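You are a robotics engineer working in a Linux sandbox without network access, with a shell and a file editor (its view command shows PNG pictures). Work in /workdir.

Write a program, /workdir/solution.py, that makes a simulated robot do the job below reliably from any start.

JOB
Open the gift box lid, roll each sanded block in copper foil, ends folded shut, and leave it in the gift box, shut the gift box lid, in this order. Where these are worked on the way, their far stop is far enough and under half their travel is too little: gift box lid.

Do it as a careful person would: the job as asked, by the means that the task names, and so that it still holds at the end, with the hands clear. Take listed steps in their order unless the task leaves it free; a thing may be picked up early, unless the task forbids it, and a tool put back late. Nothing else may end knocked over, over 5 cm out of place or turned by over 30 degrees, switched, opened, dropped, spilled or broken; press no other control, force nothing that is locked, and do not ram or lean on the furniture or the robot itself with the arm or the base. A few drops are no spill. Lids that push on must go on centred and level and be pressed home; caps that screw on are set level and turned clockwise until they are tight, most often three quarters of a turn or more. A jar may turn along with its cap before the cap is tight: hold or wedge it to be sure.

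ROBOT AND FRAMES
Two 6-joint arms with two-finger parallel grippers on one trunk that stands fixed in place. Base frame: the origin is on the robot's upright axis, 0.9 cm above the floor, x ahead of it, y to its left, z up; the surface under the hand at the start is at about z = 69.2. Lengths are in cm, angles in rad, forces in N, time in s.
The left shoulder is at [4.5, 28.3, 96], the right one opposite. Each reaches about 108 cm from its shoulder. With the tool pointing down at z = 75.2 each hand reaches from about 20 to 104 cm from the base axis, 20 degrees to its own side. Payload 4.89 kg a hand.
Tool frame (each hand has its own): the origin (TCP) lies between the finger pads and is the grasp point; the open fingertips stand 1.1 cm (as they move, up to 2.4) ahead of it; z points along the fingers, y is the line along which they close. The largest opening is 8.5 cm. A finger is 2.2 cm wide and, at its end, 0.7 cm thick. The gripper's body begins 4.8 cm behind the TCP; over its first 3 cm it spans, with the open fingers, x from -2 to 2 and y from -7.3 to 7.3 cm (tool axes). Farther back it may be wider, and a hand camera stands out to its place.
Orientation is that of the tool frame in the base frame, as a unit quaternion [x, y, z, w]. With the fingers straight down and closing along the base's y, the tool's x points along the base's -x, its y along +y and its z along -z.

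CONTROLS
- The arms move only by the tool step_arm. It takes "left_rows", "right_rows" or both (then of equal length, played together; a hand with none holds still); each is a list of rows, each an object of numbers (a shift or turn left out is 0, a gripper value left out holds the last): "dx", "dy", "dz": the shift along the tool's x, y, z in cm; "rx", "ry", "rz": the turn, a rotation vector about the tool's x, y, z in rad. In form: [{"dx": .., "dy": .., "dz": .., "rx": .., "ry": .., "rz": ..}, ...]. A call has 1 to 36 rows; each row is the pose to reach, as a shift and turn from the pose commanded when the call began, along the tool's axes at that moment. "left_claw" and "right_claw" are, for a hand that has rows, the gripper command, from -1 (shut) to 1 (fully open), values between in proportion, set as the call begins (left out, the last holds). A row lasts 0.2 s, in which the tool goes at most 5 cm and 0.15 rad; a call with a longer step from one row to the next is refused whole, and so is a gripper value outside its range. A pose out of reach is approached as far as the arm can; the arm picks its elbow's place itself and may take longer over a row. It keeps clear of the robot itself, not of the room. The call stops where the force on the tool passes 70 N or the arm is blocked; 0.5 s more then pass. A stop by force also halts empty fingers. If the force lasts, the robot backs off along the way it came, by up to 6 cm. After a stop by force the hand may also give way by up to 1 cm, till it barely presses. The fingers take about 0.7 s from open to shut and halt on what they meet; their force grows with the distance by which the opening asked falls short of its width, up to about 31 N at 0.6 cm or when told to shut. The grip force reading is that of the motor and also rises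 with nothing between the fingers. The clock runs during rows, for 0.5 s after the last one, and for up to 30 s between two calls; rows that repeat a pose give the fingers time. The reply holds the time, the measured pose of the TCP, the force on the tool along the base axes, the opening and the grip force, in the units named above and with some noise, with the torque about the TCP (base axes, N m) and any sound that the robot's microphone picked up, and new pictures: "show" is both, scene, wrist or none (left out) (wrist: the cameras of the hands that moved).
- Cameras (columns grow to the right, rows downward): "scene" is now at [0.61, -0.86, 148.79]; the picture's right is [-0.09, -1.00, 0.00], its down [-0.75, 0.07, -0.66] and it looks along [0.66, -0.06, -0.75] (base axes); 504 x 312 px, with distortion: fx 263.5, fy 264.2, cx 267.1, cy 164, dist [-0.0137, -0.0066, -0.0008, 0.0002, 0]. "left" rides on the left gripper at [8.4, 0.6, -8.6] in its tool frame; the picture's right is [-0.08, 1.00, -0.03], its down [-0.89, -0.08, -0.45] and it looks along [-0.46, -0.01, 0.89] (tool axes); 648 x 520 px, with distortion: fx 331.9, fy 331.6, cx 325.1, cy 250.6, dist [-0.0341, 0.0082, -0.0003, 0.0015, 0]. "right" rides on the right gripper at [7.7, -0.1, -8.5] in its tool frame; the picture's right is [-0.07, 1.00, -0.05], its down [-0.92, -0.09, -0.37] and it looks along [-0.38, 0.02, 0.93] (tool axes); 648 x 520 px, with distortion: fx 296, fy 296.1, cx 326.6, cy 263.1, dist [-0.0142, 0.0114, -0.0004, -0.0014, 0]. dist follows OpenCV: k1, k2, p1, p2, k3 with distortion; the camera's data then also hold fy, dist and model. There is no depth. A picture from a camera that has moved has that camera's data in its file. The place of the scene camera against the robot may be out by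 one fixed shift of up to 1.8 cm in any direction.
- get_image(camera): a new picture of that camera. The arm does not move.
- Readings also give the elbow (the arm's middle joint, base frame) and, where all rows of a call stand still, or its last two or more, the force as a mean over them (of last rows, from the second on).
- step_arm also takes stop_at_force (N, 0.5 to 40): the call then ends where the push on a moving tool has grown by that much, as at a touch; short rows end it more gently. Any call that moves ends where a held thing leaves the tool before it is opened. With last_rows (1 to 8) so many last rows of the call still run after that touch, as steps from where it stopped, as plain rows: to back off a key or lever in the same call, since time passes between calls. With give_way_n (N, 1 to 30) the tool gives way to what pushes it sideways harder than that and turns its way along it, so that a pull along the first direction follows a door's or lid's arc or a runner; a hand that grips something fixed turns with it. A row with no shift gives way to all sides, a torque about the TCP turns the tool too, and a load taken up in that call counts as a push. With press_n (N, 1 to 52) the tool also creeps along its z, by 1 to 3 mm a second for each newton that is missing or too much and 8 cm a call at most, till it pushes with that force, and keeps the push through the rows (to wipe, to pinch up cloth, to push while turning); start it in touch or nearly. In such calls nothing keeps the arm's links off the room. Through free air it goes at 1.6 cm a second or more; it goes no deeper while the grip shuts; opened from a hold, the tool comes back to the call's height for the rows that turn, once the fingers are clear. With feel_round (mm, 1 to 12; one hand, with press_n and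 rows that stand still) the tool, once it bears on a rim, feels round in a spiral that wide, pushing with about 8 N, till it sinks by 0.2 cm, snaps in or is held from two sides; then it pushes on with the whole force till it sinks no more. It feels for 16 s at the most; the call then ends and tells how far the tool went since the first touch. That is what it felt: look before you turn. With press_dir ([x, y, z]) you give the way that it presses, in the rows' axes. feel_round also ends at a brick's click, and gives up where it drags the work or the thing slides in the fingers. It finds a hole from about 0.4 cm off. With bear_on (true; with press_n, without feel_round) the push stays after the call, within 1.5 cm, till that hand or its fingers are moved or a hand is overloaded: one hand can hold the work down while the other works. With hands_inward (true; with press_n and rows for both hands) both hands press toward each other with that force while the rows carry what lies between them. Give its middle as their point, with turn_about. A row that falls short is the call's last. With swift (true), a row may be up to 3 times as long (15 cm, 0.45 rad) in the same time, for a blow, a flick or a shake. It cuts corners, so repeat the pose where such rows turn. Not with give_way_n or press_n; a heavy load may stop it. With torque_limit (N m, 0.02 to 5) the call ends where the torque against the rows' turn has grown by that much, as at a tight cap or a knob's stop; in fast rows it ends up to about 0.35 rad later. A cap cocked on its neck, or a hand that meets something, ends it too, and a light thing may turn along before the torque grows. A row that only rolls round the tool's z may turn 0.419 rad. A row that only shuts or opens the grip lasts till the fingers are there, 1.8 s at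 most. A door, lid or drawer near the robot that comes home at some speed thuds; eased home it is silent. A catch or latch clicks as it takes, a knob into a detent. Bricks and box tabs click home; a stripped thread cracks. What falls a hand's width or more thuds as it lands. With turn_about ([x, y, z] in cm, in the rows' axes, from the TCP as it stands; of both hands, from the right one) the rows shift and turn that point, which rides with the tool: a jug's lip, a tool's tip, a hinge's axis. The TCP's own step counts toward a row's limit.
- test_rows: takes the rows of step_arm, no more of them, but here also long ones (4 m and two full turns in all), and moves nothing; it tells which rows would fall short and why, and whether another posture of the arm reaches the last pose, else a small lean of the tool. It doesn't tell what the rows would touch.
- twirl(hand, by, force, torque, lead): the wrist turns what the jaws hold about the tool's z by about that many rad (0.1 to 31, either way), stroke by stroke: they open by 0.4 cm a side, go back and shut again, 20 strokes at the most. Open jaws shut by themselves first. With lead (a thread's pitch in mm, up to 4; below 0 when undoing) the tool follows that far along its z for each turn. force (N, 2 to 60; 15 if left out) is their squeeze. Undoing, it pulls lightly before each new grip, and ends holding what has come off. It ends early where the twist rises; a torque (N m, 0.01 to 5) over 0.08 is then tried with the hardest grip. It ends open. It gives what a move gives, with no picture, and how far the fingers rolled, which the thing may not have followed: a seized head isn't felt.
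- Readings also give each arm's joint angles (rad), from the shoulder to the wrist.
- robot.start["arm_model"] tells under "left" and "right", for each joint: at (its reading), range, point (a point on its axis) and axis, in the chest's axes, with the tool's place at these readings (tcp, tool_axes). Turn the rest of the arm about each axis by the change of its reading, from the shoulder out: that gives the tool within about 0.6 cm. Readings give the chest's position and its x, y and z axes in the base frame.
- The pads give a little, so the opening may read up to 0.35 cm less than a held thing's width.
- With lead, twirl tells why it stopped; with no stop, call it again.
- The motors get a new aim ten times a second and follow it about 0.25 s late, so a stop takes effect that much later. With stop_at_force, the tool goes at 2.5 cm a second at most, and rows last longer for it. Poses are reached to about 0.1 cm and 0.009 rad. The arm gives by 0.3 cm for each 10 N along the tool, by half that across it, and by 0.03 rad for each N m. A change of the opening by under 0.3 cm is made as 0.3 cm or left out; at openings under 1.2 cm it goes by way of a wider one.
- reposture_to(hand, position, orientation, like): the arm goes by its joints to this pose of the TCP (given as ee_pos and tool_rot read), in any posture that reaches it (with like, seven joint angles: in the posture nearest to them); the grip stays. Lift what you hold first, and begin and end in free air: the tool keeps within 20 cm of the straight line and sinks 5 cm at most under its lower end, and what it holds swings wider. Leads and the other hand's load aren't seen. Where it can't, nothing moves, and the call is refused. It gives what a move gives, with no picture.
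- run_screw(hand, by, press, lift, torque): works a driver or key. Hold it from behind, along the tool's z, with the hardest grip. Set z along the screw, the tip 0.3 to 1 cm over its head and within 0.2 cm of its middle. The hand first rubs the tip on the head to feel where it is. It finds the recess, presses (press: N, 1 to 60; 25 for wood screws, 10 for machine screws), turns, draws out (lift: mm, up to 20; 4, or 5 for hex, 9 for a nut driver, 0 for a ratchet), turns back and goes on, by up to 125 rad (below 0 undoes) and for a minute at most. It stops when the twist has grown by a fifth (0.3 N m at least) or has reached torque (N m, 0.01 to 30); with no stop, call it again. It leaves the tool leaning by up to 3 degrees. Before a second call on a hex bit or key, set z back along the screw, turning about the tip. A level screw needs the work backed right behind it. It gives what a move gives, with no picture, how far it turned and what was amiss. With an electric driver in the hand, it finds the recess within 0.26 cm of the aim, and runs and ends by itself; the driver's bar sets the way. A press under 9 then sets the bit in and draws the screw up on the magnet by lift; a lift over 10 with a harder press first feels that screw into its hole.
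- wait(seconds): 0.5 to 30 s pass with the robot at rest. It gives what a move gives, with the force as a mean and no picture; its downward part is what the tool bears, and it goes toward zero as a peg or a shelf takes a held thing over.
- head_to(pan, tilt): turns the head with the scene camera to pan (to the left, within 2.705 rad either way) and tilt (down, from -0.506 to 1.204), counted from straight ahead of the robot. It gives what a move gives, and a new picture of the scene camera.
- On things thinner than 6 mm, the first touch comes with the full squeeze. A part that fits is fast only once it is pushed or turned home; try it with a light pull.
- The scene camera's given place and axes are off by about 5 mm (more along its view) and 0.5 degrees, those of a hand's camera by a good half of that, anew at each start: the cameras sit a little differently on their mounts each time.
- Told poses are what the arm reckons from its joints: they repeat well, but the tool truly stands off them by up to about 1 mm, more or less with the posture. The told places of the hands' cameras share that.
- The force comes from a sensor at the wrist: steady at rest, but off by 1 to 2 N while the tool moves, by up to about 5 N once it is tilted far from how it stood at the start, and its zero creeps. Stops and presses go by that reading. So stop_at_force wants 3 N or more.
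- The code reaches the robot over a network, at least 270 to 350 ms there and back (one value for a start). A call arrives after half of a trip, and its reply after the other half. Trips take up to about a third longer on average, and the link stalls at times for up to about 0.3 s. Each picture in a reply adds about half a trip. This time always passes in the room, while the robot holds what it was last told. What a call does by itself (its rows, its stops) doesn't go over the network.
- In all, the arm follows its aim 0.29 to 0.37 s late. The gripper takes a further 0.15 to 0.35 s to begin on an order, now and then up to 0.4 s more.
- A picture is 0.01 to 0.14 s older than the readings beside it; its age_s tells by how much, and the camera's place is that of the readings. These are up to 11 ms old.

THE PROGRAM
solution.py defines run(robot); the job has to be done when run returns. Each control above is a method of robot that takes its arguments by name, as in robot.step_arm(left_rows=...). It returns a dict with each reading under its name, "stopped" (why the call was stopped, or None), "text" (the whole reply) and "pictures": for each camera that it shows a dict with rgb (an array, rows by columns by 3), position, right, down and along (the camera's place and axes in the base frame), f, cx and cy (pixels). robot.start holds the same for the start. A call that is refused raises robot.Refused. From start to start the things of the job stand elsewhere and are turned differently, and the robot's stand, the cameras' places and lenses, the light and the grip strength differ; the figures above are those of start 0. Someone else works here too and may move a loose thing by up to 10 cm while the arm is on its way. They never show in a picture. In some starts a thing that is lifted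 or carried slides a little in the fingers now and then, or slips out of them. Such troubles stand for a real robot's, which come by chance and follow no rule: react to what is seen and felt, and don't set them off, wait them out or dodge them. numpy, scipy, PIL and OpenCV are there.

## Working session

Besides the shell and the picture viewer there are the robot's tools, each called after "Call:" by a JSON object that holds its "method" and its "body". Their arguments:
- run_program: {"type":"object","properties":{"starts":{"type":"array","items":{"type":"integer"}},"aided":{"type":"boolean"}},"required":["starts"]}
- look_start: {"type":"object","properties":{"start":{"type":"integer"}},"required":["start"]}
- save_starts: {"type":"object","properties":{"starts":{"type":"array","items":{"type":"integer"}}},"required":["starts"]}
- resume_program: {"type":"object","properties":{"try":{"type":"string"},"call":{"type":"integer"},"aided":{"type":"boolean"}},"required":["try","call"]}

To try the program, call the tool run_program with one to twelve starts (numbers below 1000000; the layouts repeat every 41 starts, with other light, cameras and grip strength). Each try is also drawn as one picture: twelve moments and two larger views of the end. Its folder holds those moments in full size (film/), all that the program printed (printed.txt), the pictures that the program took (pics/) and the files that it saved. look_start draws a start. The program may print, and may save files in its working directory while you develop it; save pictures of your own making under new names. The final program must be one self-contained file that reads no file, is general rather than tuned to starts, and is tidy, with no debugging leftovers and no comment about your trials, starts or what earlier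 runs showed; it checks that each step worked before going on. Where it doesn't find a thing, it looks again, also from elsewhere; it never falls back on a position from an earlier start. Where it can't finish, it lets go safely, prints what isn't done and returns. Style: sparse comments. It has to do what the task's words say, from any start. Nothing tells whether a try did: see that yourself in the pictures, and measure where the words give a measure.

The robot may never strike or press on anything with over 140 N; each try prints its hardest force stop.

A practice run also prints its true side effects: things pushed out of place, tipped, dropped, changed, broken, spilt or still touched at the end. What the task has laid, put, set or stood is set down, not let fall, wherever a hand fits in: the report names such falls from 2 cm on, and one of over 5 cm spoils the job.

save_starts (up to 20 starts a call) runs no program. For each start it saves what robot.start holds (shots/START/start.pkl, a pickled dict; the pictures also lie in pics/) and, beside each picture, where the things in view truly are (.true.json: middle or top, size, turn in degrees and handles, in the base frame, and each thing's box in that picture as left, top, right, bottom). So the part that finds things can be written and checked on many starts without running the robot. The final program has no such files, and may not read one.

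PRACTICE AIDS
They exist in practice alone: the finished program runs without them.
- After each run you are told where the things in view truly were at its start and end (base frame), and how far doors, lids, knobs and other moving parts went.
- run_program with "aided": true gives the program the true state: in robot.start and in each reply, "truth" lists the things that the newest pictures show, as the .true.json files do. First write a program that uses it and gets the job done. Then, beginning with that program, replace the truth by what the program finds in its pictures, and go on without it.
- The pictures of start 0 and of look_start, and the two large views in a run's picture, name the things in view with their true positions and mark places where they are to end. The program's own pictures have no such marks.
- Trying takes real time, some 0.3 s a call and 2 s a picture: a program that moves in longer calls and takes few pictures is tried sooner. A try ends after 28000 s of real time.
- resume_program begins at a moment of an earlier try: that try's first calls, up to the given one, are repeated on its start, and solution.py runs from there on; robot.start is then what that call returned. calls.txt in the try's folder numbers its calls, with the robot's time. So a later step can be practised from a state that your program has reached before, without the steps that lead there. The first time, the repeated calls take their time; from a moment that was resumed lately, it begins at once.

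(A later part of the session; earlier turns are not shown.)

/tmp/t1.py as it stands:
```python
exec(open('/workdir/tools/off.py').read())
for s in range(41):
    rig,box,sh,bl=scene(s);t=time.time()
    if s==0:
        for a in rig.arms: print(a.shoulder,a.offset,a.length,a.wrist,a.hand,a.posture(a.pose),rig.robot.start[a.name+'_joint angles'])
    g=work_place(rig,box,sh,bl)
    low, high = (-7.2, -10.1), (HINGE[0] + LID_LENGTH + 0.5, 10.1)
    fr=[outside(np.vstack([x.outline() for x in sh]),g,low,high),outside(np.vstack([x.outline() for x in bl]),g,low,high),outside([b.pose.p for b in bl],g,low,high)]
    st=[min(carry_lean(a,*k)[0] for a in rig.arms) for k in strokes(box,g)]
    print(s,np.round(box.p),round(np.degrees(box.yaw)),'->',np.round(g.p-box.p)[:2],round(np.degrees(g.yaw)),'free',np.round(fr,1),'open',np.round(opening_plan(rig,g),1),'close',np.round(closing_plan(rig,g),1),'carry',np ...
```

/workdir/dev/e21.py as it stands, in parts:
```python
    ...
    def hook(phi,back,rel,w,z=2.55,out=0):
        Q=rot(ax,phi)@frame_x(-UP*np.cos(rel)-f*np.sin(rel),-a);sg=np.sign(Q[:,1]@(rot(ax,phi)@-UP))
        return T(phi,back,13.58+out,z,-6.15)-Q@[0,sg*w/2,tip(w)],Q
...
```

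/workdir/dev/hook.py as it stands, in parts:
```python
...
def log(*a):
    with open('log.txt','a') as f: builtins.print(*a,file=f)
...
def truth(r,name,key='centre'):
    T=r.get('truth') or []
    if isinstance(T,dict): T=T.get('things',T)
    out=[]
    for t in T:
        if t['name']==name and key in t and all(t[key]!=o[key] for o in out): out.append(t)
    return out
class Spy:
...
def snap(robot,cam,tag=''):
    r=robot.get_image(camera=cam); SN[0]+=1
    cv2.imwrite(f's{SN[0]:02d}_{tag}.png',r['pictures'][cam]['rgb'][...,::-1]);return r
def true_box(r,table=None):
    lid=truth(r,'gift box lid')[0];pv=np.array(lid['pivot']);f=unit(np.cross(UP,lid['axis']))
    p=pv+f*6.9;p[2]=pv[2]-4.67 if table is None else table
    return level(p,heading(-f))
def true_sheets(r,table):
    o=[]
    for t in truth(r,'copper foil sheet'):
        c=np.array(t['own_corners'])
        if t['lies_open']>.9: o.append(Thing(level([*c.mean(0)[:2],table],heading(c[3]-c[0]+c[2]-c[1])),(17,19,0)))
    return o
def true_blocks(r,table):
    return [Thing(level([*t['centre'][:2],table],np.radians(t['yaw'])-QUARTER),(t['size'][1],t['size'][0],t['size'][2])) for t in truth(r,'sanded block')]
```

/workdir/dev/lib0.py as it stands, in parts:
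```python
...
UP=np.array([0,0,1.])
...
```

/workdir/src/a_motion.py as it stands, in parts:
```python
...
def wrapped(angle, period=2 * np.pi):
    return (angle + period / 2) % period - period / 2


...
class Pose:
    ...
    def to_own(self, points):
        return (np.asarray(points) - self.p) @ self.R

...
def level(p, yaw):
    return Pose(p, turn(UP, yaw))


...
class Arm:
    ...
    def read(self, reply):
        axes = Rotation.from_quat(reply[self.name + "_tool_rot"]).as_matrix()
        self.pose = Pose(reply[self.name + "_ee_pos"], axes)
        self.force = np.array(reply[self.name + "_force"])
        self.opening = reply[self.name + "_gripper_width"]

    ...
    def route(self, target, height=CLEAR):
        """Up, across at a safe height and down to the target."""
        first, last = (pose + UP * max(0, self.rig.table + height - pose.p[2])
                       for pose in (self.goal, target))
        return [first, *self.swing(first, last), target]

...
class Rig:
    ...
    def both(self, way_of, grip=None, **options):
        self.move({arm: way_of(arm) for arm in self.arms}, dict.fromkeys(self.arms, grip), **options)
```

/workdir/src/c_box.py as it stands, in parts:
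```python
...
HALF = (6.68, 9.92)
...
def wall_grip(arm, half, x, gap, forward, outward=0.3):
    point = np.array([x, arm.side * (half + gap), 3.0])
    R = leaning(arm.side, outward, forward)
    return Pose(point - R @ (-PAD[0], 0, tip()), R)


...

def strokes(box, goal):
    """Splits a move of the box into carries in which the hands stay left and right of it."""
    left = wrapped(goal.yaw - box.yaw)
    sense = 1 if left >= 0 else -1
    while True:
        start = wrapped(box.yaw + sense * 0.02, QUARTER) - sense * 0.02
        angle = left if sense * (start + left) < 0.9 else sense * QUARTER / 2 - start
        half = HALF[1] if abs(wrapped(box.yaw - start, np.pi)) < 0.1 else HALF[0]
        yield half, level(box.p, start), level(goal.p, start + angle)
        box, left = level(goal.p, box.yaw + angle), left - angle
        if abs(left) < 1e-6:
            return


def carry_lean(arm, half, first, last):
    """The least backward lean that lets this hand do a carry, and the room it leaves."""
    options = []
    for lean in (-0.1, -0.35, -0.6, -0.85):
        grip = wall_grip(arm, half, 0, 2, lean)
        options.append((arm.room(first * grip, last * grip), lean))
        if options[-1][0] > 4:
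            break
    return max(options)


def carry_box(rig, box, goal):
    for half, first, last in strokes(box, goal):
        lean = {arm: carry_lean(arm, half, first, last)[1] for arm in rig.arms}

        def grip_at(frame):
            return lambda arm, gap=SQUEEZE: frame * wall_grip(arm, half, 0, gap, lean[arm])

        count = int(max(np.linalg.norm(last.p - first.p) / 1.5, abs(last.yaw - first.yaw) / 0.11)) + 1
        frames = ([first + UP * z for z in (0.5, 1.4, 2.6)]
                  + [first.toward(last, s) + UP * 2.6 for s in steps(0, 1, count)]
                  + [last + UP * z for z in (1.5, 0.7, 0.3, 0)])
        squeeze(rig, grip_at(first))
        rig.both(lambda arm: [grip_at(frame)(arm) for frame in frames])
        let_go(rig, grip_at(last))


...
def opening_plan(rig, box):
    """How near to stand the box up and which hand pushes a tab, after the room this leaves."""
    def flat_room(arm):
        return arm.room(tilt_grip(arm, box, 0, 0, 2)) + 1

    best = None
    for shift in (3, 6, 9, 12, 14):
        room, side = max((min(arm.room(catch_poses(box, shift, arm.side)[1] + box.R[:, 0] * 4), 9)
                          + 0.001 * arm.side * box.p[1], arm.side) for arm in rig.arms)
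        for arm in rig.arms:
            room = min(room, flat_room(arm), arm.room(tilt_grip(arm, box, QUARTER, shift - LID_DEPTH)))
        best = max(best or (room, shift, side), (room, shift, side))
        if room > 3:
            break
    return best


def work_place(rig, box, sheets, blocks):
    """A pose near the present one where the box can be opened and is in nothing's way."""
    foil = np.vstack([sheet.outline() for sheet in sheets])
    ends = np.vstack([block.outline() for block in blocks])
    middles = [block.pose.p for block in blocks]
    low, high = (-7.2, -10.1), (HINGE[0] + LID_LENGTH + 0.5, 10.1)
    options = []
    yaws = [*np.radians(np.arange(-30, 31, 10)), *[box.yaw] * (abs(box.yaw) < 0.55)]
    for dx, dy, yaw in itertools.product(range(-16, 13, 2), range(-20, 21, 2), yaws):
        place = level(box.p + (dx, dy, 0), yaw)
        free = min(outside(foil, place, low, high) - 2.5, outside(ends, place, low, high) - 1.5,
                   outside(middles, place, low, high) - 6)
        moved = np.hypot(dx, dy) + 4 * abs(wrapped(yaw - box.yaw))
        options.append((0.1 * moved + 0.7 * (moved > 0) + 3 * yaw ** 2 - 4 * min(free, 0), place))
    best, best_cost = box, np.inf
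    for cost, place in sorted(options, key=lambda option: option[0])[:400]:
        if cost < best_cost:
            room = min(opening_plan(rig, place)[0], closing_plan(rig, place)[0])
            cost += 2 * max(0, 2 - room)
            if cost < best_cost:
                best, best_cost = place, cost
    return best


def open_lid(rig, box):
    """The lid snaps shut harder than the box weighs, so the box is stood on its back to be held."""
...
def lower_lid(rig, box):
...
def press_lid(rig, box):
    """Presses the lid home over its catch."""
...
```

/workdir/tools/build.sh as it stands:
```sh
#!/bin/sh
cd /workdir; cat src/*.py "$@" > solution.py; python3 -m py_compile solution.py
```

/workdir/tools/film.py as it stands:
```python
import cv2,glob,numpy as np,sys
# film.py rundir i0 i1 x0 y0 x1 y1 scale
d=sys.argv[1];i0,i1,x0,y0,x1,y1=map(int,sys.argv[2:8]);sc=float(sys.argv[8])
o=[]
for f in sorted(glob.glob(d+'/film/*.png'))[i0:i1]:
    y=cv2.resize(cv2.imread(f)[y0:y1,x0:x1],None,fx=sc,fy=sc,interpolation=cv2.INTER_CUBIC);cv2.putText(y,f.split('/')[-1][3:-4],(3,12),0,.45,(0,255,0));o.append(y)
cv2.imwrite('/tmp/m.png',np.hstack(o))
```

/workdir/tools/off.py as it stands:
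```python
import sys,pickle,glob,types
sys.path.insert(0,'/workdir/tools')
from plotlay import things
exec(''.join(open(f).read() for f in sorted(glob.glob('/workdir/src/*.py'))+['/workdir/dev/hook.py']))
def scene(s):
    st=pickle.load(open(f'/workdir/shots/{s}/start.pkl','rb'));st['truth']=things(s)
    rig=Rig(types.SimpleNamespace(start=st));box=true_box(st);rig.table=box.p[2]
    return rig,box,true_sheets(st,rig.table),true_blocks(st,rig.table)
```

```bash
cd /workdir && sed -i 's/yaws = \[\*np.radians(np.arange(-30, 31, 10)), \*\[box.yaw\] \* (abs(box.yaw) < 0.55)\]/yaws = [*np.radians(np.arange(-30, 31, 10)), np.clip(box.yaw, -0.55, 0.55)]/' src/c_box.py && python3 /tmp/t1.py | tail -41 | sed 's/  */ /g;s/\. / /g;s/\.\]/]/g;s/\[ /[/g'
```

```text
0 [76 5 69] -24 -> [0 0] 0 free [2.7 4.2 6.9] open [3.6 6 1 ] close [4 1 0] carry [14.2] 0.1s
1 [79 1 70] 137 -> [0 0] 0 free [8.3 7 10.8] open [4.1 9 1 ] close [4 1 0] carry [8.3 4.4 7.7] 0.1s
2 [71 21 71] 5 -> [0 0] 10 free [2.7 6.6 12.4] open [4.1 12 1 ] close [4 1 0] carry [13.7] 0.1s
3 [87 -10 70] 151 -> [-2 0] 0 free [7.2 2.3 6.6] open [2.1 14 -1 ] close [4 -1 0.2] carry [6.1 5 4.1] 0.1s
4 [87 4 70] -47 -> [-2 0] 0 free [11.4 5.3 11.4] open [2.5 14 1 ] close [4 1 0.5] carry [5.5 6.9] 0.1s
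5 [91 21 71] -85 -> [-4 -6] 0 free [2.9 3.3 9.7] open [-1.1 14 1 ] close [4 1 0.5] carry [3.6 5.6] 1.4s
6 [80 -9 71] 126 -> [0 -2] 0 free [3.8 11 17.1] open [4.6 12 -1 ] close [4 -1 0] carry [4.7 8.8] 0.1s
7 [86 -3 70] -56 -> [0 2] 0 free [7 5.3 7.3] open [2.3 14 -1 ] close [4 1 0.5] carry [7.8 5.4] 0.1s
8 [82 12 70] -147 -> [0 0] 0 free [10.8 4.8 10.7] open [4.2 14 1 ] close [4 1 0.2] carry [5.3 6.6 6.8] 0.1s
9 [76 20 71] 22 -> [0 0] 0 free [3.4 8.9 13.8] open [3.8 9 1 ] close [4 1 0] carry [6] 0.1s
10 [72 16 70] -25 -> [0 -2] 0 free [3.1 4.8 7.4] open [5.7 6 1 ] close [4 1 0] carry [19.2] 0.1s
11 [80 18 70] -126 -> [0 0] 0 free [10.2 9.6 13.4] open [3.2 12 1 ] close [4 1 0] carry [6.1 5 ] 0.1s
12 [73 10 70] -6 -> [0 0] 0 free [3.1 8.7 11.9] open [3.1 3 1 ] close [4 1 0] carry [19.6] 0.1s
13 [84 -10 71] -124 -> [0 -2] 0 free [2.7 3.4 5.8] open [2.6 14 -1 ] close [4 -1 0.2] carry [4.9 6.3] 0.3s
14 [75 -16 70] -23 -> [0 0] -10 free [5.6 1.8 8.2] open [3.4 14 -1 ] close [4 -1 0] carry [7.8] 0.2s
15 [76 -12 69] 18 -> [0 2] 0 free [8.1 4.3 6.6] open [5.9 9 -1 ] close [4 1 0] carry [17.9] 0.1s
16 [61 4 70] -33 -> [0 0] 0 free [8.5 5 9.5] open [8.1 3 1 ] close [4 1 0] carry [19.6] 0.1s
17 [84 4 70] 131 -> [0 0] 0 free [6 4.6 6.1] open [3.6 14 1 ] close [4 1 0.2] carry [4.8 6.2] 0.1s
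18 [81 -0 71] -9 -> [4 0] 0 free [3.6 3.2 7.3] open [3.2 14 -1 ] close [4 1 0.5] carry [13] 0.1s
19 [85 4 70] -155 -> [0 0] 0 free [5.1 4.5 7.4] open [2.4 14 1 ] close [4 1 0.5] carry [4.9 4.5 7 ] 0.1s
20 [72 7 70] 7 -> [0 0] 7 free [5.5 8.9 10.2] open [5.3 9 1 ] close [4 1 0] carry [19.7] 0.1s
21 [88 5 70] 166 -> [-2 -4] 0 free [3.1 6.9 12.4] open [1.6 14 1 ] close [4 1 0.5] carry [5.2 6.5 4.8] 0.8s
22 [82 16 70] 8 -> [0 0] 0 free [9 5.5 7.8] open [3.1 14 1 ] close [4 1 0.2] carry [6.7] 0.1s
23 [77 1 70] -52 -> [0 0] 0 free [7 5.7 10.6] open [3.2 6 1 ] close [4 1 0] carry [5.6 5 ] 0.1s
24 [60 -2 69] -26 -> [0 0] -26 free [2.8 5.3 11 ] open [4.1 6 -1 ] close [4 1 0] carry [19.5] 0.1s
25 [84 9 71] 66 -> [0 0] 0 free [4.1 9.1 15 ] open [2.9 14 1 ] close [4 1 0.2] carry [6.6 4.7] 0.1s
26 [85 18 71] -5 -> [-2 0] 0 free [7.1 4.6 7.7] open [2.5 14 1 ] close [4 1 0.2] carry [7.9] 0.2s
27 [79 11 71] -91 -> [0 0] 0 free [7.3 17.1 20.4] open [5.6 12 1 ] close [4 1 0] carry [5.4 4.9] 0.1s
28 [89 -3 69] 100 -> [-4 2] 0 free [2.6 3.1 8.7] open [3.4 14 -1 ] close [4 1 0.5] carry [6.1 6.8] 0.2s
29 [93 -26 71] 54 -> [-6 6] 0 free [2.9 10.5 16.3] open [-2 14 -1] close [4 -1 0.5] carry [-3.8 6.7] 1.4s
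30 [89 9 69] 74 -> [-2 -8] 0 free [3.4 9.2 11.5] open [1.3 14 1 ] close [4 1 0.5] carry [6.7 4.3] 1.5s
31 [76 -2 70] 63 -> [0 2] 0 free [6.4 1.9 7.1] open [4.2 6 1 ] close [4 1 0] carry [7.1 5.5] 0.1s
32 [83 8 70] 10 -> [2 0] 0 free [3.3 8.8 12.1] open [2.1 14 1 ] close [4 1 0.5] carry [8.8] 0.1s
33 [77 -19 70] -160 -> [0 2] 0 free [7.4 4.3 6.1] open [3.2 9 -1 ] close [4 -1 0] carry [7.4 4.6 8.1] 0.1s
34 [87 -7 70] 82 -> [-2 8] 0 free [2.6 5 7.9] open [2.5 14 1 ] close [4 1 0.5] carry [7.9 5.5] 0.2s
35 [54 4 71] -3 -> [0 0] 10 free [3.4 10 11.5] open [8.1 3 1 ] close [4 1 0] carry [19.7] 0.1s
36 [75 7 70] -25 -> [0 0] 0 free [7.1 7.3 12.9] open [4.8 6 1 ] close [4 1 0] carry [15.9] 0.1s
37 [91 23 70] 150 -> [-8 -4] 0 free [6.9 12.8 14 ] open [2.1 14 1 ] close [4 1 0.2] carry [4.4 4 4.5] 0.9s
38 [88 -2 70] -167 -> [-2 0] 0 free [5.4 4.5 7 ] open [2.1 14 -1 ] close [4 1 0.5] carry [5.9 6.8 5.1] 0.1s
39 [85 8 71] -53 -> [0 0] 0 free [6.7 5.2 7.5] open [2.1 14 1 ] close [4 1 0.2] carry [5.4 7.8] 0.1s
40 [78 13 70] -10 -> [0 0] -10 free [2.5 5.6 8.6] open [4.3 14 1 ] close [4 -1 0] carry [17.5] 0.1s
```

```bash
cd /workdir && python3 - <<'EOF'
s=open('src/c_box.py').read()
a=s.index('def strokes(');b=s.index('def carry_lean(')
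s=s[:a]+'''def strokes(rig, box, goal):
    """Splits a move of the box into carries in which the hands stay left and right of it."""
    left = wrapped(goal.yaw - box.yaw)
    sense = 1 if left >= 0 else -1
    while True:
        options = []
        for quarters in range(4):
            start = wrapped(box.yaw + quarters * QUARTER)
            angle = left if sense * (start + left) < 0.95 else sense * 0.85 - start
            if -1.05 < sense * start < 0.8:
                stroke = HALF[1 - quarters % 2], level(box.p, start), level(goal.p, start + angle)
                room = min(carry_lean(arm, *stroke)[0] for arm in rig.arms)
                options.append((min(room, 2) + 0.1 * abs(angle) - 0.01 * abs(start), angle, stroke))
        _, angle, stroke = max(options, key=lambda option: option[0])
        yield stroke
        box, left = level(goal.p, box.yaw + angle), left - angle
        if abs(left) < 1e-6:
            return


'''+s[b:]
s=s.replace('in strokes(box, goal)','in strokes(rig, box, goal)').replace('(3, 6, 9, 12, 14)','(3, 6, 9, 12, 14, 16)')
open('src/c_box.py','w').write(s)
EOF
sed -i 's/strokes(box,g)/strokes(rig,box,g)/' /tmp/t1.py; python3 /tmp/t1.py | tail -41 | sed 's/  */ /g;s/\. / /g;s/\.\]/]/g;s/\[ /[/g' | grep -E "^(1|3|5|8|19|21|29|30|37|38) "
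cat > dev/t_box.py <<'EOF'
class Spy2(Spy):
    def __getattr__(s,name):
        c=Spy.__getattr__(s,name)
        return (lambda **k:c(show='scene',**k)) if name=='step_arm' else c
def run(robot):
    robot=Spy2(robot);rig=Rig(robot);r=robot.start
    box=true_box(r);rig.table=box.p[2]
    g=work_place(rig,box,true_sheets(r,rig.table),true_blocks(r,rig.table));log('PLAN',box.p,box.yaw,g.p,g.yaw)
    def cmp(tag):
        rig.both(lambda a:a.route(Pose((g.p[0]-14,g.p[1]+a.side*20,rig.table+22),aim(-UP,-X)),22))
        r=snap(robot,'left',tag);b=true_box(r);log('BOX',tag,g.to_own(b.p),round(b.yaw-g.yaw,3),truth(r,'gift box lid')[0]['now']);b.p[2]=rig.table;return b
    try:
        carry_box(rig,box,g);g=cmp('carried')
        open_lid(rig,g);g=cmp('opened')
        lower_lid(rig,g);g=cmp('lowered')
        press_lid(rig,g);g=cmp('pressed')
    except Trouble as e: log('TROUBLE',e)
EOF
tools/build.sh dev/hook.py dev/t_box.py
```

```text
1 [79 1 70] 137 -> [0 0] 0 free [8.3 7 10.8] open [4.1 9 1 ] close [4 1 0] carry [8.5 9.2] 0.1s
3 [87 -10 70] 151 -> [0 0] 0 free [9.2 4.3 7.9] open [2.1 16 -1 ] close [4 -1 0.5] carry [2.8 4.3 7.8] 0.1s
5 [91 21 71] -85 -> [-4 -6] 0 free [2.9 3.3 9.7] open [0.9 16 1 ] close [4 1 0.5] carry [2.3 5.6] 1.6s
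8 [82 12 70] -147 -> [0 0] 0 free [10.8 4.8 10.7] open [4.2 14 1 ] close [4 1 0.2] carry [4.8 8.3] 0.1s
19 [85 4 70] -155 -> [0 0] 0 free [5.1 4.5 7.4] open [4.4 16 1 ] close [4 1 0.5] carry [6 5.2 4.2] 0.1s
21 [88 5 70] 166 -> [-2 0] 0 free [2.9 2.9 8.4] open [3.2 16 1 ] close [4 1 0.5] carry [4.4 6.4 5.2] 0.1s
29 [93 -26 71] 54 -> [-6 6] 0 free [2.9 10.5 16.3] open [-0.1 16 -1 ] close [4 -1 0.5] carry [-1.2] 1.6s
30 [89 9 69] 74 -> [-2 -4] 0 free [3.1 5.2 7.5] open [2.9 16 1 ] close [4 1 0.5] carry [6.2 4.7] 0.1s
37 [91 23 70] 150 -> [-6 -4] 0 free [8.9 13.3 14.7] open [2.1 16 1 ] close [4 1 0.2] carry [5 4.9 4.1] 0.6s
38 [88 -2 70] -167 -> [0 0] 0 free [7.4 4.5 7 ] open [2.1 16 -1 ] close [3 -1 0.5] carry [4.9 4.3 4.6] 0.1s
```

Call:
{"method": "run_program", "body": {"starts": [12,1,29,35], "aided": true}}

```text
start 12: the program crashed; ended at 18 s after 6 calls; force stops 0; side effects: none; picture: runs/050_start12/film.png
truly, at the start (base frame, cm): gift box lid middle [72.8, 9.7, 75.7], turned to -0.0 degrees (shut 0.0, open 175.0); gift box top [72.9, 9.6, 70.7], turned -96.0 degrees; copper foil sheet middle [51.3, 19.0, 70.4], its own corners [[41.6, 27.2, 70.7], [44.2, 8.4, 70.7], [61.0, 10.7, 70.7], [58.4, 29.5, 70.7]], 100% lying open; copper foil sheet middle [54.4, -3.8, 70.4], its own corners [[44.8, 4.5, 70.7], [47.3, -14.4, 70.7], [64.1, -12.1, 70.7], [61.6, 6.7, 70.7]], 100% lying open; sanded block middle [58.2, 38.9, 71.3], turned -159.0 degrees; sanded block middle [76.4, -12.3, 71.3], turned -163.0 degrees
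truly, at the end (base frame, cm): gift box lid middle [72.8, 9.6, 75.7], turned to -0.0 degrees (shut 0.0, open 175.0); gift box top [72.9, 9.6, 70.7], turned -90.0 degrees; copper foil sheet middle [51.3, 19.0, 70.4], its own corners [[41.6, 27.2, 70.7], [44.2, 8.4, 70.7], [61.0, 10.7, 70.7], [58.4, 29.5, 70.7]], 100% lying open; copper foil sheet middle [54.4, -3.8, 70.4], its own corners [[44.8, 4.5, 70.7], [47.3, -14.4, 70.7], [64.1, -12.1, 70.7], [61.6, 6.7, 70.7]], 100% lying open; sanded block middle [58.2, 38.9, 71.3], turned -159.0 degrees; sanded block middle [76.4, -12.3, 71.3], turned -163.0 degrees; gift box middle [72.7, 9.6, 72.7], turned -90.0 degrees
truly, parts that move: gift box lid turns from 0 (shut) to 175 (open) degrees: -0 at the start, -0 to -0 on the way, -0 at the end
Traceback (most recent call last):
  File "solution.py", line 547, in run
    carry_box(rig,box,g);g=cmp('carried')
                           ~~~^^^^^^^^^^^
  File "solution.py", line 545, in cmp
    r=snap(robot,'left',tag);b=true_box(r);log('BOX',tag,g.to_own(b.p),round(b.yaw-g.yaw,3),truth(r,'gift box lid')[0]['now']);b.p[2]=rig.table;return b
  File "solution.py", line 521, in snap
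    r=robot.get_image(camera=cam); SN[0]+=1
  File "solution.py", line 509, in call
    o=f"{s.n} [{r['time_s']:.0f}] {f.f_code.co_name}"
                ~^^^^^^^^^^
KeyError: 'time_s'

start 1: the program crashed; ended at 36 s after 10 calls; force stops 0; side effects: none; picture: runs/050_start1/film.png
truly, at the start (base frame, cm): gift box lid middle [79.0, 1.0, 75.8], turned to -0.0 degrees (shut 0.0, open 175.0); gift box top [78.9, 1.1, 70.7], turned 47.0 degrees; copper foil sheet middle [55.3, 16.1, 70.5], its own corners [[47.8, 26.4, 70.7], [46.0, 7.4, 70.7], [62.8, 5.8, 70.7], [64.7, 24.7, 70.7]], 100% lying open; copper foil sheet middle [53.1, -6.8, 70.5], its own corners [[45.6, 3.5, 70.7], [43.8, -15.4, 70.7], [60.6, -17.1, 70.7], [62.5, 1.8, 70.7]], 100% lying open; sanded block middle [68.3, 28.1, 71.3], turned -20.0 degrees; sanded block middle [79.8, -19.8, 71.3], turned -154.0 degrees
truly, at the end (base frame, cm): gift box lid middle [78.7, 1.1, 75.8], turned to -0.0 degrees (shut 0.0, open 175.0); gift box top [78.8, 1.1, 70.7], turned -91.0 degrees; copper foil sheet middle [55.3, 16.1, 70.5], its own corners [[47.8, 26.4, 70.7], [46.0, 7.4, 70.7], [62.8, 5.8, 70.7], [64.7, 24.7, 70.7]], 100% lying open; copper foil sheet middle [53.1, -6.8, 70.5], its own corners [[45.6, 3.5, 70.7], [43.8, -15.4, 70.7], [60.6, -17.1, 70.7], [62.5, 1.8, 70.7]], 100% lying open; sanded block middle [68.3, 28.1, 71.3], turned -20.0 degrees; sanded block middle [79.8, -19.8, 71.3], turned -154.0 degrees; gift box middle [78.6, 1.1, 72.8], turned -91.0 degrees
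truly, parts that move: gift box lid turns from 0 (shut) to 175 (open) degrees: -0 at the start, -0 to -0 on the way, -0 at the end
Traceback (most recent call last):
  File "solution.py", line 547, in run
    carry_box(rig,box,g);g=cmp('carried')
                           ~~~^^^^^^^^^^^
  File "solution.py", line 545, in cmp
    r=snap(robot,'left',tag);b=true_box(r);log('BOX',tag,g.to_own(b.p),round(b.yaw-g.yaw,3),truth(r,'gift box lid')[0]['now']);b.p[2]=rig.table;return b
  File "solution.py", line 521, in snap
    r=robot.get_image(camera=cam); SN[0]+=1
  File "solution.py", line 509, in call
    o=f"{s.n} [{r['time_s']:.0f}] {f.f_code.co_name}"
                ~^^^^^^^^^^
KeyError: 'time_s'

start 29: the program ran to its end; ended at 7 s after 1 calls; force stops 0; side effects: none; picture: runs/050_start29/film.png
truly, at the start (base frame, cm): gift box lid middle [92.6, -26.0, 76.0], turned to -0.0 degrees (shut 0.0, open 175.0); gift box top [92.7, -26.0, 70.9], turned -36.0 degrees; copper foil sheet middle [68.3, -8.7, 70.6], its own corners [[62.2, 2.5, 70.9], [57.9, -16.0, 70.9], [74.4, -19.8, 70.9], [78.8, -1.3, 70.9]], 100% lying open; copper foil sheet middle [63.1, -31.1, 70.6], its own corners [[57.0, -19.9, 70.9], [52.7, -38.4, 70.9], [69.2, -42.3, 70.9], [73.6, -23.8, 70.9]], 100% lying open; sanded block middle [73.2, 8.9, 71.5], turned 1.0 degrees; sanded block middle [84.6, -46.4, 71.5], turned -51.0 degrees
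truly, at the end (base frame, cm): gift box lid middle [92.6, -26.0, 76.0], turned to -0.0 degrees (shut 0.0, open 175.0); gift box top [92.7, -26.0, 70.9], turned -36.0 degrees; copper foil sheet middle [68.3, -8.7, 70.6], its own corners [[62.2, 2.5, 70.9], [57.9, -16.0, 70.9], [74.4, -19.8, 70.9], [78.8, -1.3, 70.9]], 100% lying open; copper foil sheet middle [63.1, -31.1, 70.6], its own corners [[57.0, -19.9, 70.9], [52.7, -38.4, 70.9], [69.2, -42.3, 70.9], [73.6, -23.8, 70.9]], 100% lying open; sanded block middle [73.2, 8.9, 71.5], turned 1.0 degrees; sanded block middle [84.6, -46.4, 71.5], turned -51.0 degrees; gift box middle [92.6, -26.1, 72.9], turned -36.0 degrees
truly, parts that move: gift box lid turns from 0 (shut) to 175 (open) degrees: -0 at the start, -0 to -0 on the way, -0 at the end

start 35: the program crashed; ended at 19 s after 6 calls; force stops 0; side effects: none; picture: runs/050_start35/film.png
truly, at the start (base frame, cm): gift box lid middle [53.6, 4.3, 76.0], turned to -0.0 degrees (shut 0.0, open 175.0); gift box top [53.7, 4.3, 71.0], turned -93.0 degrees; copper foil sheet middle [32.6, 14.2, 70.7], its own corners [[22.7, 22.3, 71.0], [25.8, 3.5, 71.0], [42.5, 6.2, 71.0], [39.5, 25.0, 71.0]], 100% lying open; copper foil sheet middle [36.3, -8.5, 70.7], its own corners [[26.4, -0.4, 71.0], [29.5, -19.2, 71.0], [46.2, -16.5, 71.0], [43.2, 2.3, 71.0]], 100% lying open; sanded block middle [47.2, 30.2, 71.5], turned -40.0 degrees; sanded block middle [49.5, -18.4, 71.5], turned 12.0 degrees
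truly, at the end (base frame, cm): gift box lid middle [53.6, 4.3, 76.0], turned to -0.0 degrees (shut 0.0, open 175.0); gift box top [53.7, 4.3, 71.0], turned -80.0 degrees; copper foil sheet middle [32.6, 14.2, 70.7], its own corners [[22.7, 22.3, 71.0], [25.8, 3.5, 71.0], [42.5, 6.2, 71.0], [39.5, 25.0, 71.0]], 100% lying open; copper foil sheet middle [36.3, -8.5, 70.7], its own corners [[26.4, -0.4, 71.0], [29.5, -19.2, 71.0], [46.2, -16.5, 71.0], [43.2, 2.3, 71.0]], 100% lying open; sanded block middle [47.2, 30.2, 71.5], turned -40.0 degrees; sanded block middle [49.5, -18.4, 71.5], turned 12.0 degrees; gift box middle [53.5, 4.3, 73.0], turned -80.0 degrees
truly, parts that move: gift box lid turns from 0 (shut) to 175 (open) degrees: -0 at the start, -0 to -0 on the way, -0 at the end
Traceback (most recent call last):
  File "solution.py", line 547, in run
    carry_box(rig,box,g);g=cmp('carried')
                           ~~~^^^^^^^^^^^
  File "solution.py", line 545, in cmp
    r=snap(robot,'left',tag);b=true_box(r);log('BOX',tag,g.to_own(b.p),round(b.yaw-g.yaw,3),truth(r,'gift box lid')[0]['now']);b.p[2]=rig.table;return b
  File "solution.py", line 521, in snap
    r=robot.get_image(camera=cam); SN[0]+=1
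  File "solution.py", line 509, in call
    o=f"{s.n} [{r['time_s']:.0f}] {f.f_code.co_name}"
                ~^^^^^^^^^^
KeyError: 'time_s'
```

```bash
cd /workdir; cut -c1-250 runs/050_start12/log.txt; for s in 1 29 35; do echo $s; grep -E "BOX|TROUBLE" runs/050_start$s/log.txt; done
```

```text
PLAN [72.84  9.66 70.43] -0.11065722117389566 [72.84  9.66 70.43] 0.0
1 [4] squeeze L17 p[74.18 23.29 79.45] f[0 0 0] w0.0 R17 p[71.12 -3.92 79.39] f[1 1 -1] w0.0 lid -0.0 pv[79.7, 8.9, 75.1]
2 [8] squeeze L9 p[74.04 21.25 75.47] f[2 15 -0] w0.0 R9 p[71.39 -1.94 75.43] f[-1 -14 1] w0.0 lid -0.0 pv[79.8, 8.8, 75.1]
3 [10] carry_box L9 p[72.75 21.35 75.47] f[0 15 -0] w0.0 R9 p[72.7 -2 75.41] f[2 -15 0] w0.0 lid -0.0 pv[79.9, 9.6, 75.1]
4 [13] let_go L8 p[72.67 23.32 82.42] f[-0 -0 -0] w0.0 R8 p[72.61 -4.03 82.41] f[1 1 -1] w0.0 lid -0.0 pv[79.8, 9.6, 75.1]
5 [18] cmp L15 p[58.85 29.65 92.46] f[0 -0 0] w0.0 R15 p[58.79 -10.35 92.4 ] f[0 0 0] w0.0 lid -0.0 pv[79.8, 9.6, 75.1]
1
29
TROUBLE a pose is out of reach
35
```

```bash
cd /workdir && python3 - <<'EOF'
s=open('src/c_box.py').read()
s=s.replace('''    for lean in (-0.1, -0.35, -0.6, -0.85):
        grip = wall_grip(arm, half, 0, 2, lean)
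''','''    for lean in itertools.product((-0.1, -0.35, -0.6, -0.85, 0.2), (0.3, 0.55)):
        grip = wall_grip(arm, half, 0, 1, *lean)
''').replace('gap, lean[arm])','gap, *lean[arm])').replace('The least backward lean that','The least lean that')
open('src/c_box.py','w').write(s)
s=open('dev/hook.py').read()
s=s.replace("r['time_s']:.0f","r.get('time_s',0):.0f")
open('dev/hook.py','w').write(s)
EOF
python3 /tmp/t1.py | tail -41 | sed 's/  */ /g;s/\. / /g;s/\.\]/]/g;s/\[ /[/g' | grep -E "^(5|29) "; tools/build.sh dev/hook.py dev/t_box.py
```

```text
5 [91 21 71] -85 -> [-4 -6] 0 free [2.9 3.3 9.7] open [0.9 16 1 ] close [4 1 0.5] carry [2.8 4.3] 1.7s
29 [93 -26 71] 54 -> [-6 6] 0 free [2.9 10.5 16.3] open [-0.1 16 -1 ] close [4 -1 0.5] carry [-0.3] 1.7s
```

Call:
{"method": "run_program", "body": {"starts": [12,29,35], "aided": true}}

```text
start 12: the program ran to its end; ended at 126 s after 37 calls; force stops 0; side effects: none; picture: runs/051_start12/film.png
truly, at the start (base frame, cm): gift box lid middle [72.8, 9.7, 75.7], turned to -0.0 degrees (shut 0.0, open 175.0); gift box top [72.9, 9.6, 70.7], turned -96.0 degrees; copper foil sheet middle [51.3, 19.0, 70.4], its own corners [[41.6, 27.2, 70.7], [44.2, 8.4, 70.7], [61.0, 10.7, 70.7], [58.4, 29.5, 70.7]], 100% lying open; copper foil sheet middle [54.4, -3.8, 70.4], its own corners [[44.8, 4.5, 70.7], [47.3, -14.4, 70.7], [64.1, -12.1, 70.7], [61.6, 6.7, 70.7]], 100% lying open; sanded block middle [58.2, 38.9, 71.3], turned -159.0 degrees; sanded block middle [76.4, -12.3, 71.3], turned -163.0 degrees
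truly, at the end (base frame, cm): gift box lid middle [82.5, 10.5, 75.0], turned to 175.0 degrees (shut 0.0, open 175.0); gift box top [68.9, 7.5, 70.7], turned -77.0 degrees; copper foil sheet middle [51.3, 19.0, 70.4], its own corners [[41.6, 27.2, 70.7], [44.2, 8.4, 70.7], [61.0, 10.7, 70.7], [58.4, 29.5, 70.7]], 100% lying open; copper foil sheet middle [54.4, -3.8, 70.4], its own corners [[44.8, 4.5, 70.7], [47.3, -14.4, 70.7], [64.1, -12.1, 70.7], [61.6, 6.7, 70.7]], 100% lying open; sanded block middle [58.2, 38.9, 71.3], turned -159.0 degrees; sanded block middle [76.4, -12.3, 71.3], turned -163.0 degrees; gift box middle [68.7, 7.4, 72.7], turned -77.0 degrees
truly, parts that move: gift box lid turns from 0 (shut) to 175 (open) degrees: -0 at the start, -0 to 175 on the way, 175 at the end

start 29: the program ran to its end; ended at 7 s after 1 calls; force stops 0; side effects: none; picture: runs/051_start29/film.png
truly, at the start (base frame, cm): gift box lid middle [92.6, -26.0, 76.0], turned to -0.0 degrees (shut 0.0, open 175.0); gift box top [92.7, -26.0, 70.9], turned -36.0 degrees; copper foil sheet middle [68.3, -8.7, 70.6], its own corners [[62.2, 2.5, 70.9], [57.9, -16.0, 70.9], [74.4, -19.8, 70.9], [78.8, -1.3, 70.9]], 100% lying open; copper foil sheet middle [63.1, -31.1, 70.6], its own corners [[57.0, -19.9, 70.9], [52.7, -38.4, 70.9], [69.2, -42.3, 70.9], [73.6, -23.8, 70.9]], 100% lying open; sanded block middle [73.2, 8.9, 71.5], turned 1.0 degrees; sanded block middle [84.6, -46.4, 71.5], turned -51.0 degrees
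truly, at the end (base frame, cm): gift box lid middle [92.6, -26.0, 76.0], turned to -0.0 degrees (shut 0.0, open 175.0); gift box top [92.7, -26.0, 70.9], turned -36.0 degrees; copper foil sheet middle [68.3, -8.7, 70.6], its own corners [[62.2, 2.5, 70.9], [57.9, -16.0, 70.9], [74.4, -19.8, 70.9], [78.8, -1.3, 70.9]], 100% lying open; copper foil sheet middle [63.1, -31.1, 70.6], its own corners [[57.0, -19.9, 70.9], [52.7, -38.4, 70.9], [69.2, -42.3, 70.9], [73.6, -23.8, 70.9]], 100% lying open; sanded block middle [73.2, 8.9, 71.5], turned 1.0 degrees; sanded block middle [84.6, -46.4, 71.5], turned -51.0 degrees; gift box middle [92.6, -26.1, 72.9], turned -36.0 degrees
truly, parts that move: gift box lid turns from 0 (shut) to 175 (open) degrees: -0 at the start, -0 to -0 on the way, -0 at the end

start 35: the program ran to its end; ended at 78 s after 25 calls; force stops 0; side effects: roll box tipped; picture: runs/051_start35/film.png
truly, at the start (base frame, cm): gift box lid middle [53.6, 4.3, 76.0], turned to -0.0 degrees (shut 0.0, open 175.0); gift box top [53.7, 4.3, 71.0], turned -93.0 degrees; copper foil sheet middle [32.6, 14.2, 70.7], its own corners [[22.7, 22.3, 71.0], [25.8, 3.5, 71.0], [42.5, 6.2, 71.0], [39.5, 25.0, 71.0]], 100% lying open; copper foil sheet middle [36.3, -8.5, 70.7], its own corners [[26.4, -0.4, 71.0], [29.5, -19.2, 71.0], [46.2, -16.5, 71.0], [43.2, 2.3, 71.0]], 100% lying open; sanded block middle [47.2, 30.2, 71.5], turned -40.0 degrees; sanded block middle [49.5, -18.4, 71.5], turned 12.0 degrees
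truly, at the end (base frame, cm): gift box lid middle [70.8, 5.2, 71.2], turned to 117.5 degrees (shut 0.0, open 175.0); gift box top [57.0, 4.8, 76.7], turned -88.0 degrees; copper foil sheet middle [32.6, 14.2, 70.7], its own corners [[22.7, 22.3, 71.0], [25.8, 3.5, 71.0], [42.5, 6.2, 71.0], [39.5, 25.0, 71.0]], 100% lying open; copper foil sheet middle [36.3, -8.5, 70.7], its own corners [[26.4, -0.4, 71.0], [29.5, -19.2, 71.0], [46.2, -16.5, 71.0], [43.2, 2.3, 71.0]], 100% lying open; sanded block middle [47.2, 30.2, 71.5], turned -40.0 degrees; sanded block middle [49.5, -18.4, 71.5], turned 12.0 degrees; gift box middle [58.8, 4.9, 77.7], turned -88.0 degrees
truly, parts that move: gift box lid turns from 0 (shut) to 175 (open) degrees: -0 at the start, -0 to 117.5 on the way, 117.5 at the end
```

```bash
cd /workdir; cut -c1-250 runs/051_start12/log.txt | tail -n +8; for s in 29 35; do echo $s; grep -E "BOX|TROUBLE" runs/051_start$s/log.txt; done
```

```text
BOX carried [ 0.06 -0.06  0.  ] 0.0 -0.0
7 [23] squeeze L18 p[69.44 23.29 78.75] f[-0 -3 1] w0.0 R18 p[69.35 -4.1 78.64] f[-1 4 -1] w0.0 lid -0.0 pv[79.8, 9.6, 75.1]
8 [26] squeeze L9 p[69.4 21.26 74.75] f[-1 11 1] w0.0 R9 p[69.4 -2.08 74.7 ] f[-2 -12 -0] w0.0 lid -0.0 pv[79.8, 9.6, 75.1]
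9 [31] open_lid L18 p[80.07 22.08 79.76] f[-1 14 2] w0.0 R18 p[80.08 -2.92 79.76] f[5 -15 -2] w0.0 lid -0.0 pv[81.2, 9.6, 70.3]
10 [34] let_go L8 p[80.01 24.07 86.64] f[-0 1 0] w0.0 R8 p[79.95 -4.93 86.64] f[5 -2 -5] w0.0 lid 0.0 pv[81.2, 9.6, 70.3]
11 [38] undo_catch L14 p[77.99 22.71 90.17] f[0 -0 0] w0.0 R14 p[77.1 2.57 90.32] f[0 2 -1] w0.0 lid 0.0 pv[81.2, 9.6, 70.3]
12 [40] undo_catch L4 p[77.97 15.66 86.91] f[0 -0 0] w0.0 R4 p[77.13 9.58 87.09] f[0 3 -2] w0.0 lid 0.0 pv[81.2, 9.6, 70.3]
13 [44] undo_catch R14 p[77.12 9.58 86.07] f[0 3 1] w0.0 lid 0.0 pv[81.2, 9.6, 70.3] stopped in row 13 (right hand): the force on the tool changed by as much as was asked; the commanded pose now 
14 [46] undo_catch R8 p[77.07 9.55 85.85] f[-3 1 49] w0.0 lid -0.0 pv[81.2, 9.6, 70.3]
15 [50] undo_catch L14 p[77.84 15.71 86.04] f[-0 -0 1] w0.0 lid -0.0 pv[81.2, 9.6, 70.3] stopped in row 12 (left hand): the force on the tool changed by as much as was asked; the commanded pose now l
16 [54] undo_catch L14 p[79.68 15.64 86.3 ] f[-28 2 13] w0.0 lid 2.3 pv[81.3, 9.6, 70.3]
17 [56] undo_catch L4 p[80.29 15.58 86.21] f[-25 2 11] w0.0 lid 2.9 pv[82.0, 9.4, 70.3]
18 [58] undo_catch L4 p[80.77 15.54 86.2 ] f[-30 1 12] w0.0 lid 2.9 pv[82.3, 9.3, 70.3]
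19 [61] undo_catch L6 p[79.54 15.71 86.09] f[-1 -1 2] w0.0 lid 8.0 pv[82.3, 9.3, 70.4]
20 [62] undo_catch L1 p[79.54 15.68 89.97] f[-0 -0 -0] w0.0 lid 8.0 pv[82.3, 9.3, 70.4]
21 [65] undo_catch R8 p[77.05 9.56 88.5 ] f[1 2 -2] w0.0 lid 11.2 pv[82.2, 9.2, 70.4]
22 [68] undo_catch L2 p[79.54 22.73 90.03] f[0 -1 0] w0.0 R2 p[77.05 2.56 88.51] f[1 3 -1] w0.0 lid 11.2 pv[82.2, 9.2, 70.4]
23 [72] squeeze L15 p[80.15 24.03 83.43] f[0 0 0] w0.0 R15 p[80.01 -4.93 83.61] f[5 -2 -4] w0.0 lid 11.2 pv[82.2, 9.2, 70.4]
24 [75] squeeze L9 p[80.13 22.16 79.54] f[0 16 0] w0.0 R9 p[80.16 -3 79.66] f[6 -17 -4] w0.0 lid 11.2 pv[82.3, 9.3, 70.4]
25 [80] open_lid L16 p[81.43 22.14 80.83] f[-1 15 0] w0.0 R16 p[81.47 -3.01 80.87] f[5 -16 -4] w0.0 lid 97.8 pv[83.8, 9.3, 71.7]
26 [85] open_lid L20 p[69.4 21.27 74.54] f[-1 12 0] w0.0 R20 p[69.45 -2.09 74.99] f[-0 -10 4] w0.0 lid 175.0 pv[79.8, 9.6, 75.7]
27 [88] let_go L8 p[69.45 23.24 81.56] f[-1 -3 1] w0.0 R8 p[69.36 -4.14 81.72] f[-2 4 -2] w0.0 lid 175.0 pv[79.8, 9.7, 75.1]
28 [92] cmp L19 p[58.99 29.6 92.32] f[0 -1 0] w0.0 R19 p[58.96 -10.42 92.43] f[0 0 0] w0.0 lid 175.0 pv[79.8, 9.7, 75.1]
29 [0] snap lid 175.0 pv[79.8, 9.7, 75.1]
BOX opened [0.   0.03 0.  ] 0.01 175.0
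30 [98] lower_lid L19 p[86.01 25.39 73.27] f[-0 -0 1] w0.0 R19 p[76.02 -5.99 83.8 ] f[4 0 -3] w0.0 lid 175.0 pv[79.8, 9.7, 75.1]
31 [105] lower_lid L27 p[79.02 20.31 83.87] f[0 -0 -0] w0.0 R27 p[68.98 -1.02 77.51] f[4 0 -3] w0.0 lid 170.2 pv[75.8, 7.3, 78.8]
32 [108] lower_lid L10 p[79.04 26.56 88.87] f[-0 -1 -0] w0.0 R10 p[69.06 -7.27 82.47] f[4 1 -3] w0.0 lid 175.0 pv[75.6, 9.0, 75.1]
33 [113] cmp L19 p[59.04 29.62 92.32] f[0 0 0] w0.0 R19 p[58.94 -10.41 92.4 ] f[0 -0 -0] w0.0 lid 175.0 pv[75.6, 9.0, 75.1]
34 [0] snap lid 175.0 pv[75.6, 9.0, 75.1]
BOX lowered [-4.05 -2.1   0.  ] 0.211 175.0
35 [117] press_lid L13 p[63.79 6.29 80.27] f[0 0 0] w0.0 lid 175.0 pv[75.6, 9.0, 75.1]
36 [122] press_lid L19 p[63.79 6.3 78.09] f[0 -0 0] w0.0 lid 175.0 pv[75.6, 9.0, 75.1]
37 [125] press_lid L8 p[63.8 6.27 84.06] f[0 -0 -0] w0.0 lid 175.0 pv[75.6, 9.0, 75.1]
TROUBLE the lid is not on the box
29
TROUBLE a pose is out of reach
35
BOX carried [0.01 0.09 0.  ] -0.004 -0.0
TROUBLE the box is not between the hands
```

```bash
cd /workdir && cut -c1-400 runs/051_start29/log.txt;  cut -c1-150 runs/051_start35/log.txt | sed -n 16,27p; python3 tools/film.py runs/051_start12 7 12 220 130 420 290 1.6
```

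```text
PLAN [ 92.74 -25.98  70.63] 0.9412663647957709 [ 86.74 -19.98  70.63] 0.0
1 [7] squeeze L22 p[81.22 -17.78 79.12] f[-0 0 0] w0.0 R22 p[102.44 -35.25 83.82] f[-2 3 0] w0.0 lid -0.0 pv[96.8, -20.4, 75.3] right hand out of reach, approached as far as the arm can: row 20 (row 20: joint 3 at its end (1 is at the sho
TROUBLE a pose is out of reach
14 [46] undo_catch R8 p[57.88 5.01 86.19] f[-4 -1 50] w0.0 lid -0.0 pv[62.0, 5.8, 70.6]
15 [50] undo_catch L14 p[57.56 11.23 86.31] f[-1 -0 2] w0.0 lid 0.0 pv[62.0, 5.8, 70.6] stopped in row 11 (left hand): the force on the tool changed b
16 [54] undo_catch L14 p[59.26 11.52 86.55] f[-28 -3 14] w0.0 lid 2.2 pv[62.0, 5.8, 70.6]
17 [56] undo_catch L4 p[59.73 11.59 86.59] f[-34 -4 17] w0.0 lid 2.3 pv[62.0, 5.8, 70.6]
18 [58] undo_catch L4 p[60.6 11.7 86.46] f[-23 -4 12] w0.0 lid 2.7 pv[63.4, 5.9, 70.6]
19 [61] undo_catch L6 p[59.16 11.45 86.39] f[0 0 1] w0.0 lid 14.0 pv[63.3, 5.8, 70.7]
20 [62] undo_catch L1 p[59.17 11.51 90.34] f[-0 -0 -0] w0.0 lid 13.5 pv[63.3, 5.8, 70.7]
21 [65] undo_catch R8 p[57.86 5.05 89.69] f[-1 -1 3] w0.0 lid 114.4 pv[63.8, 5.8, 72.1]
22 [67] undo_catch L2 p[58.08 18.45 90.33] f[0 -0 0] w0.0 R2 p[59.05 -1.89 89.67] f[-1 1 3] w0.0 lid 114.4 pv[63.8, 5.8, 72.1]
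23 [72] squeeze L15 p[58.37 19.81 83.85] f[2 -1 -0] w0.0 R15 p[63.15 -8.77 83.91] f[0 -2 5] w0.0 lid 114.4 pv[63.8, 5.8, 72.1]
24 [75] squeeze L9 p[58.71 17.4 79.89] f[1 2 -1] w0.0 R9 p[62.77 -6.34 79.95] f[1 -4 6] w0.0 lid 117.2 pv[63.8, 5.1, 72.2]
25 [78] let_go L8 p[58.27 19.86 86.85] f[2 -0 -1] w0.0 R8 p[63.15 -8.79 86.9 ] f[-0 -1 6] w0.0 lid 117.5 pv[63.9, 5.0, 72.3]
```

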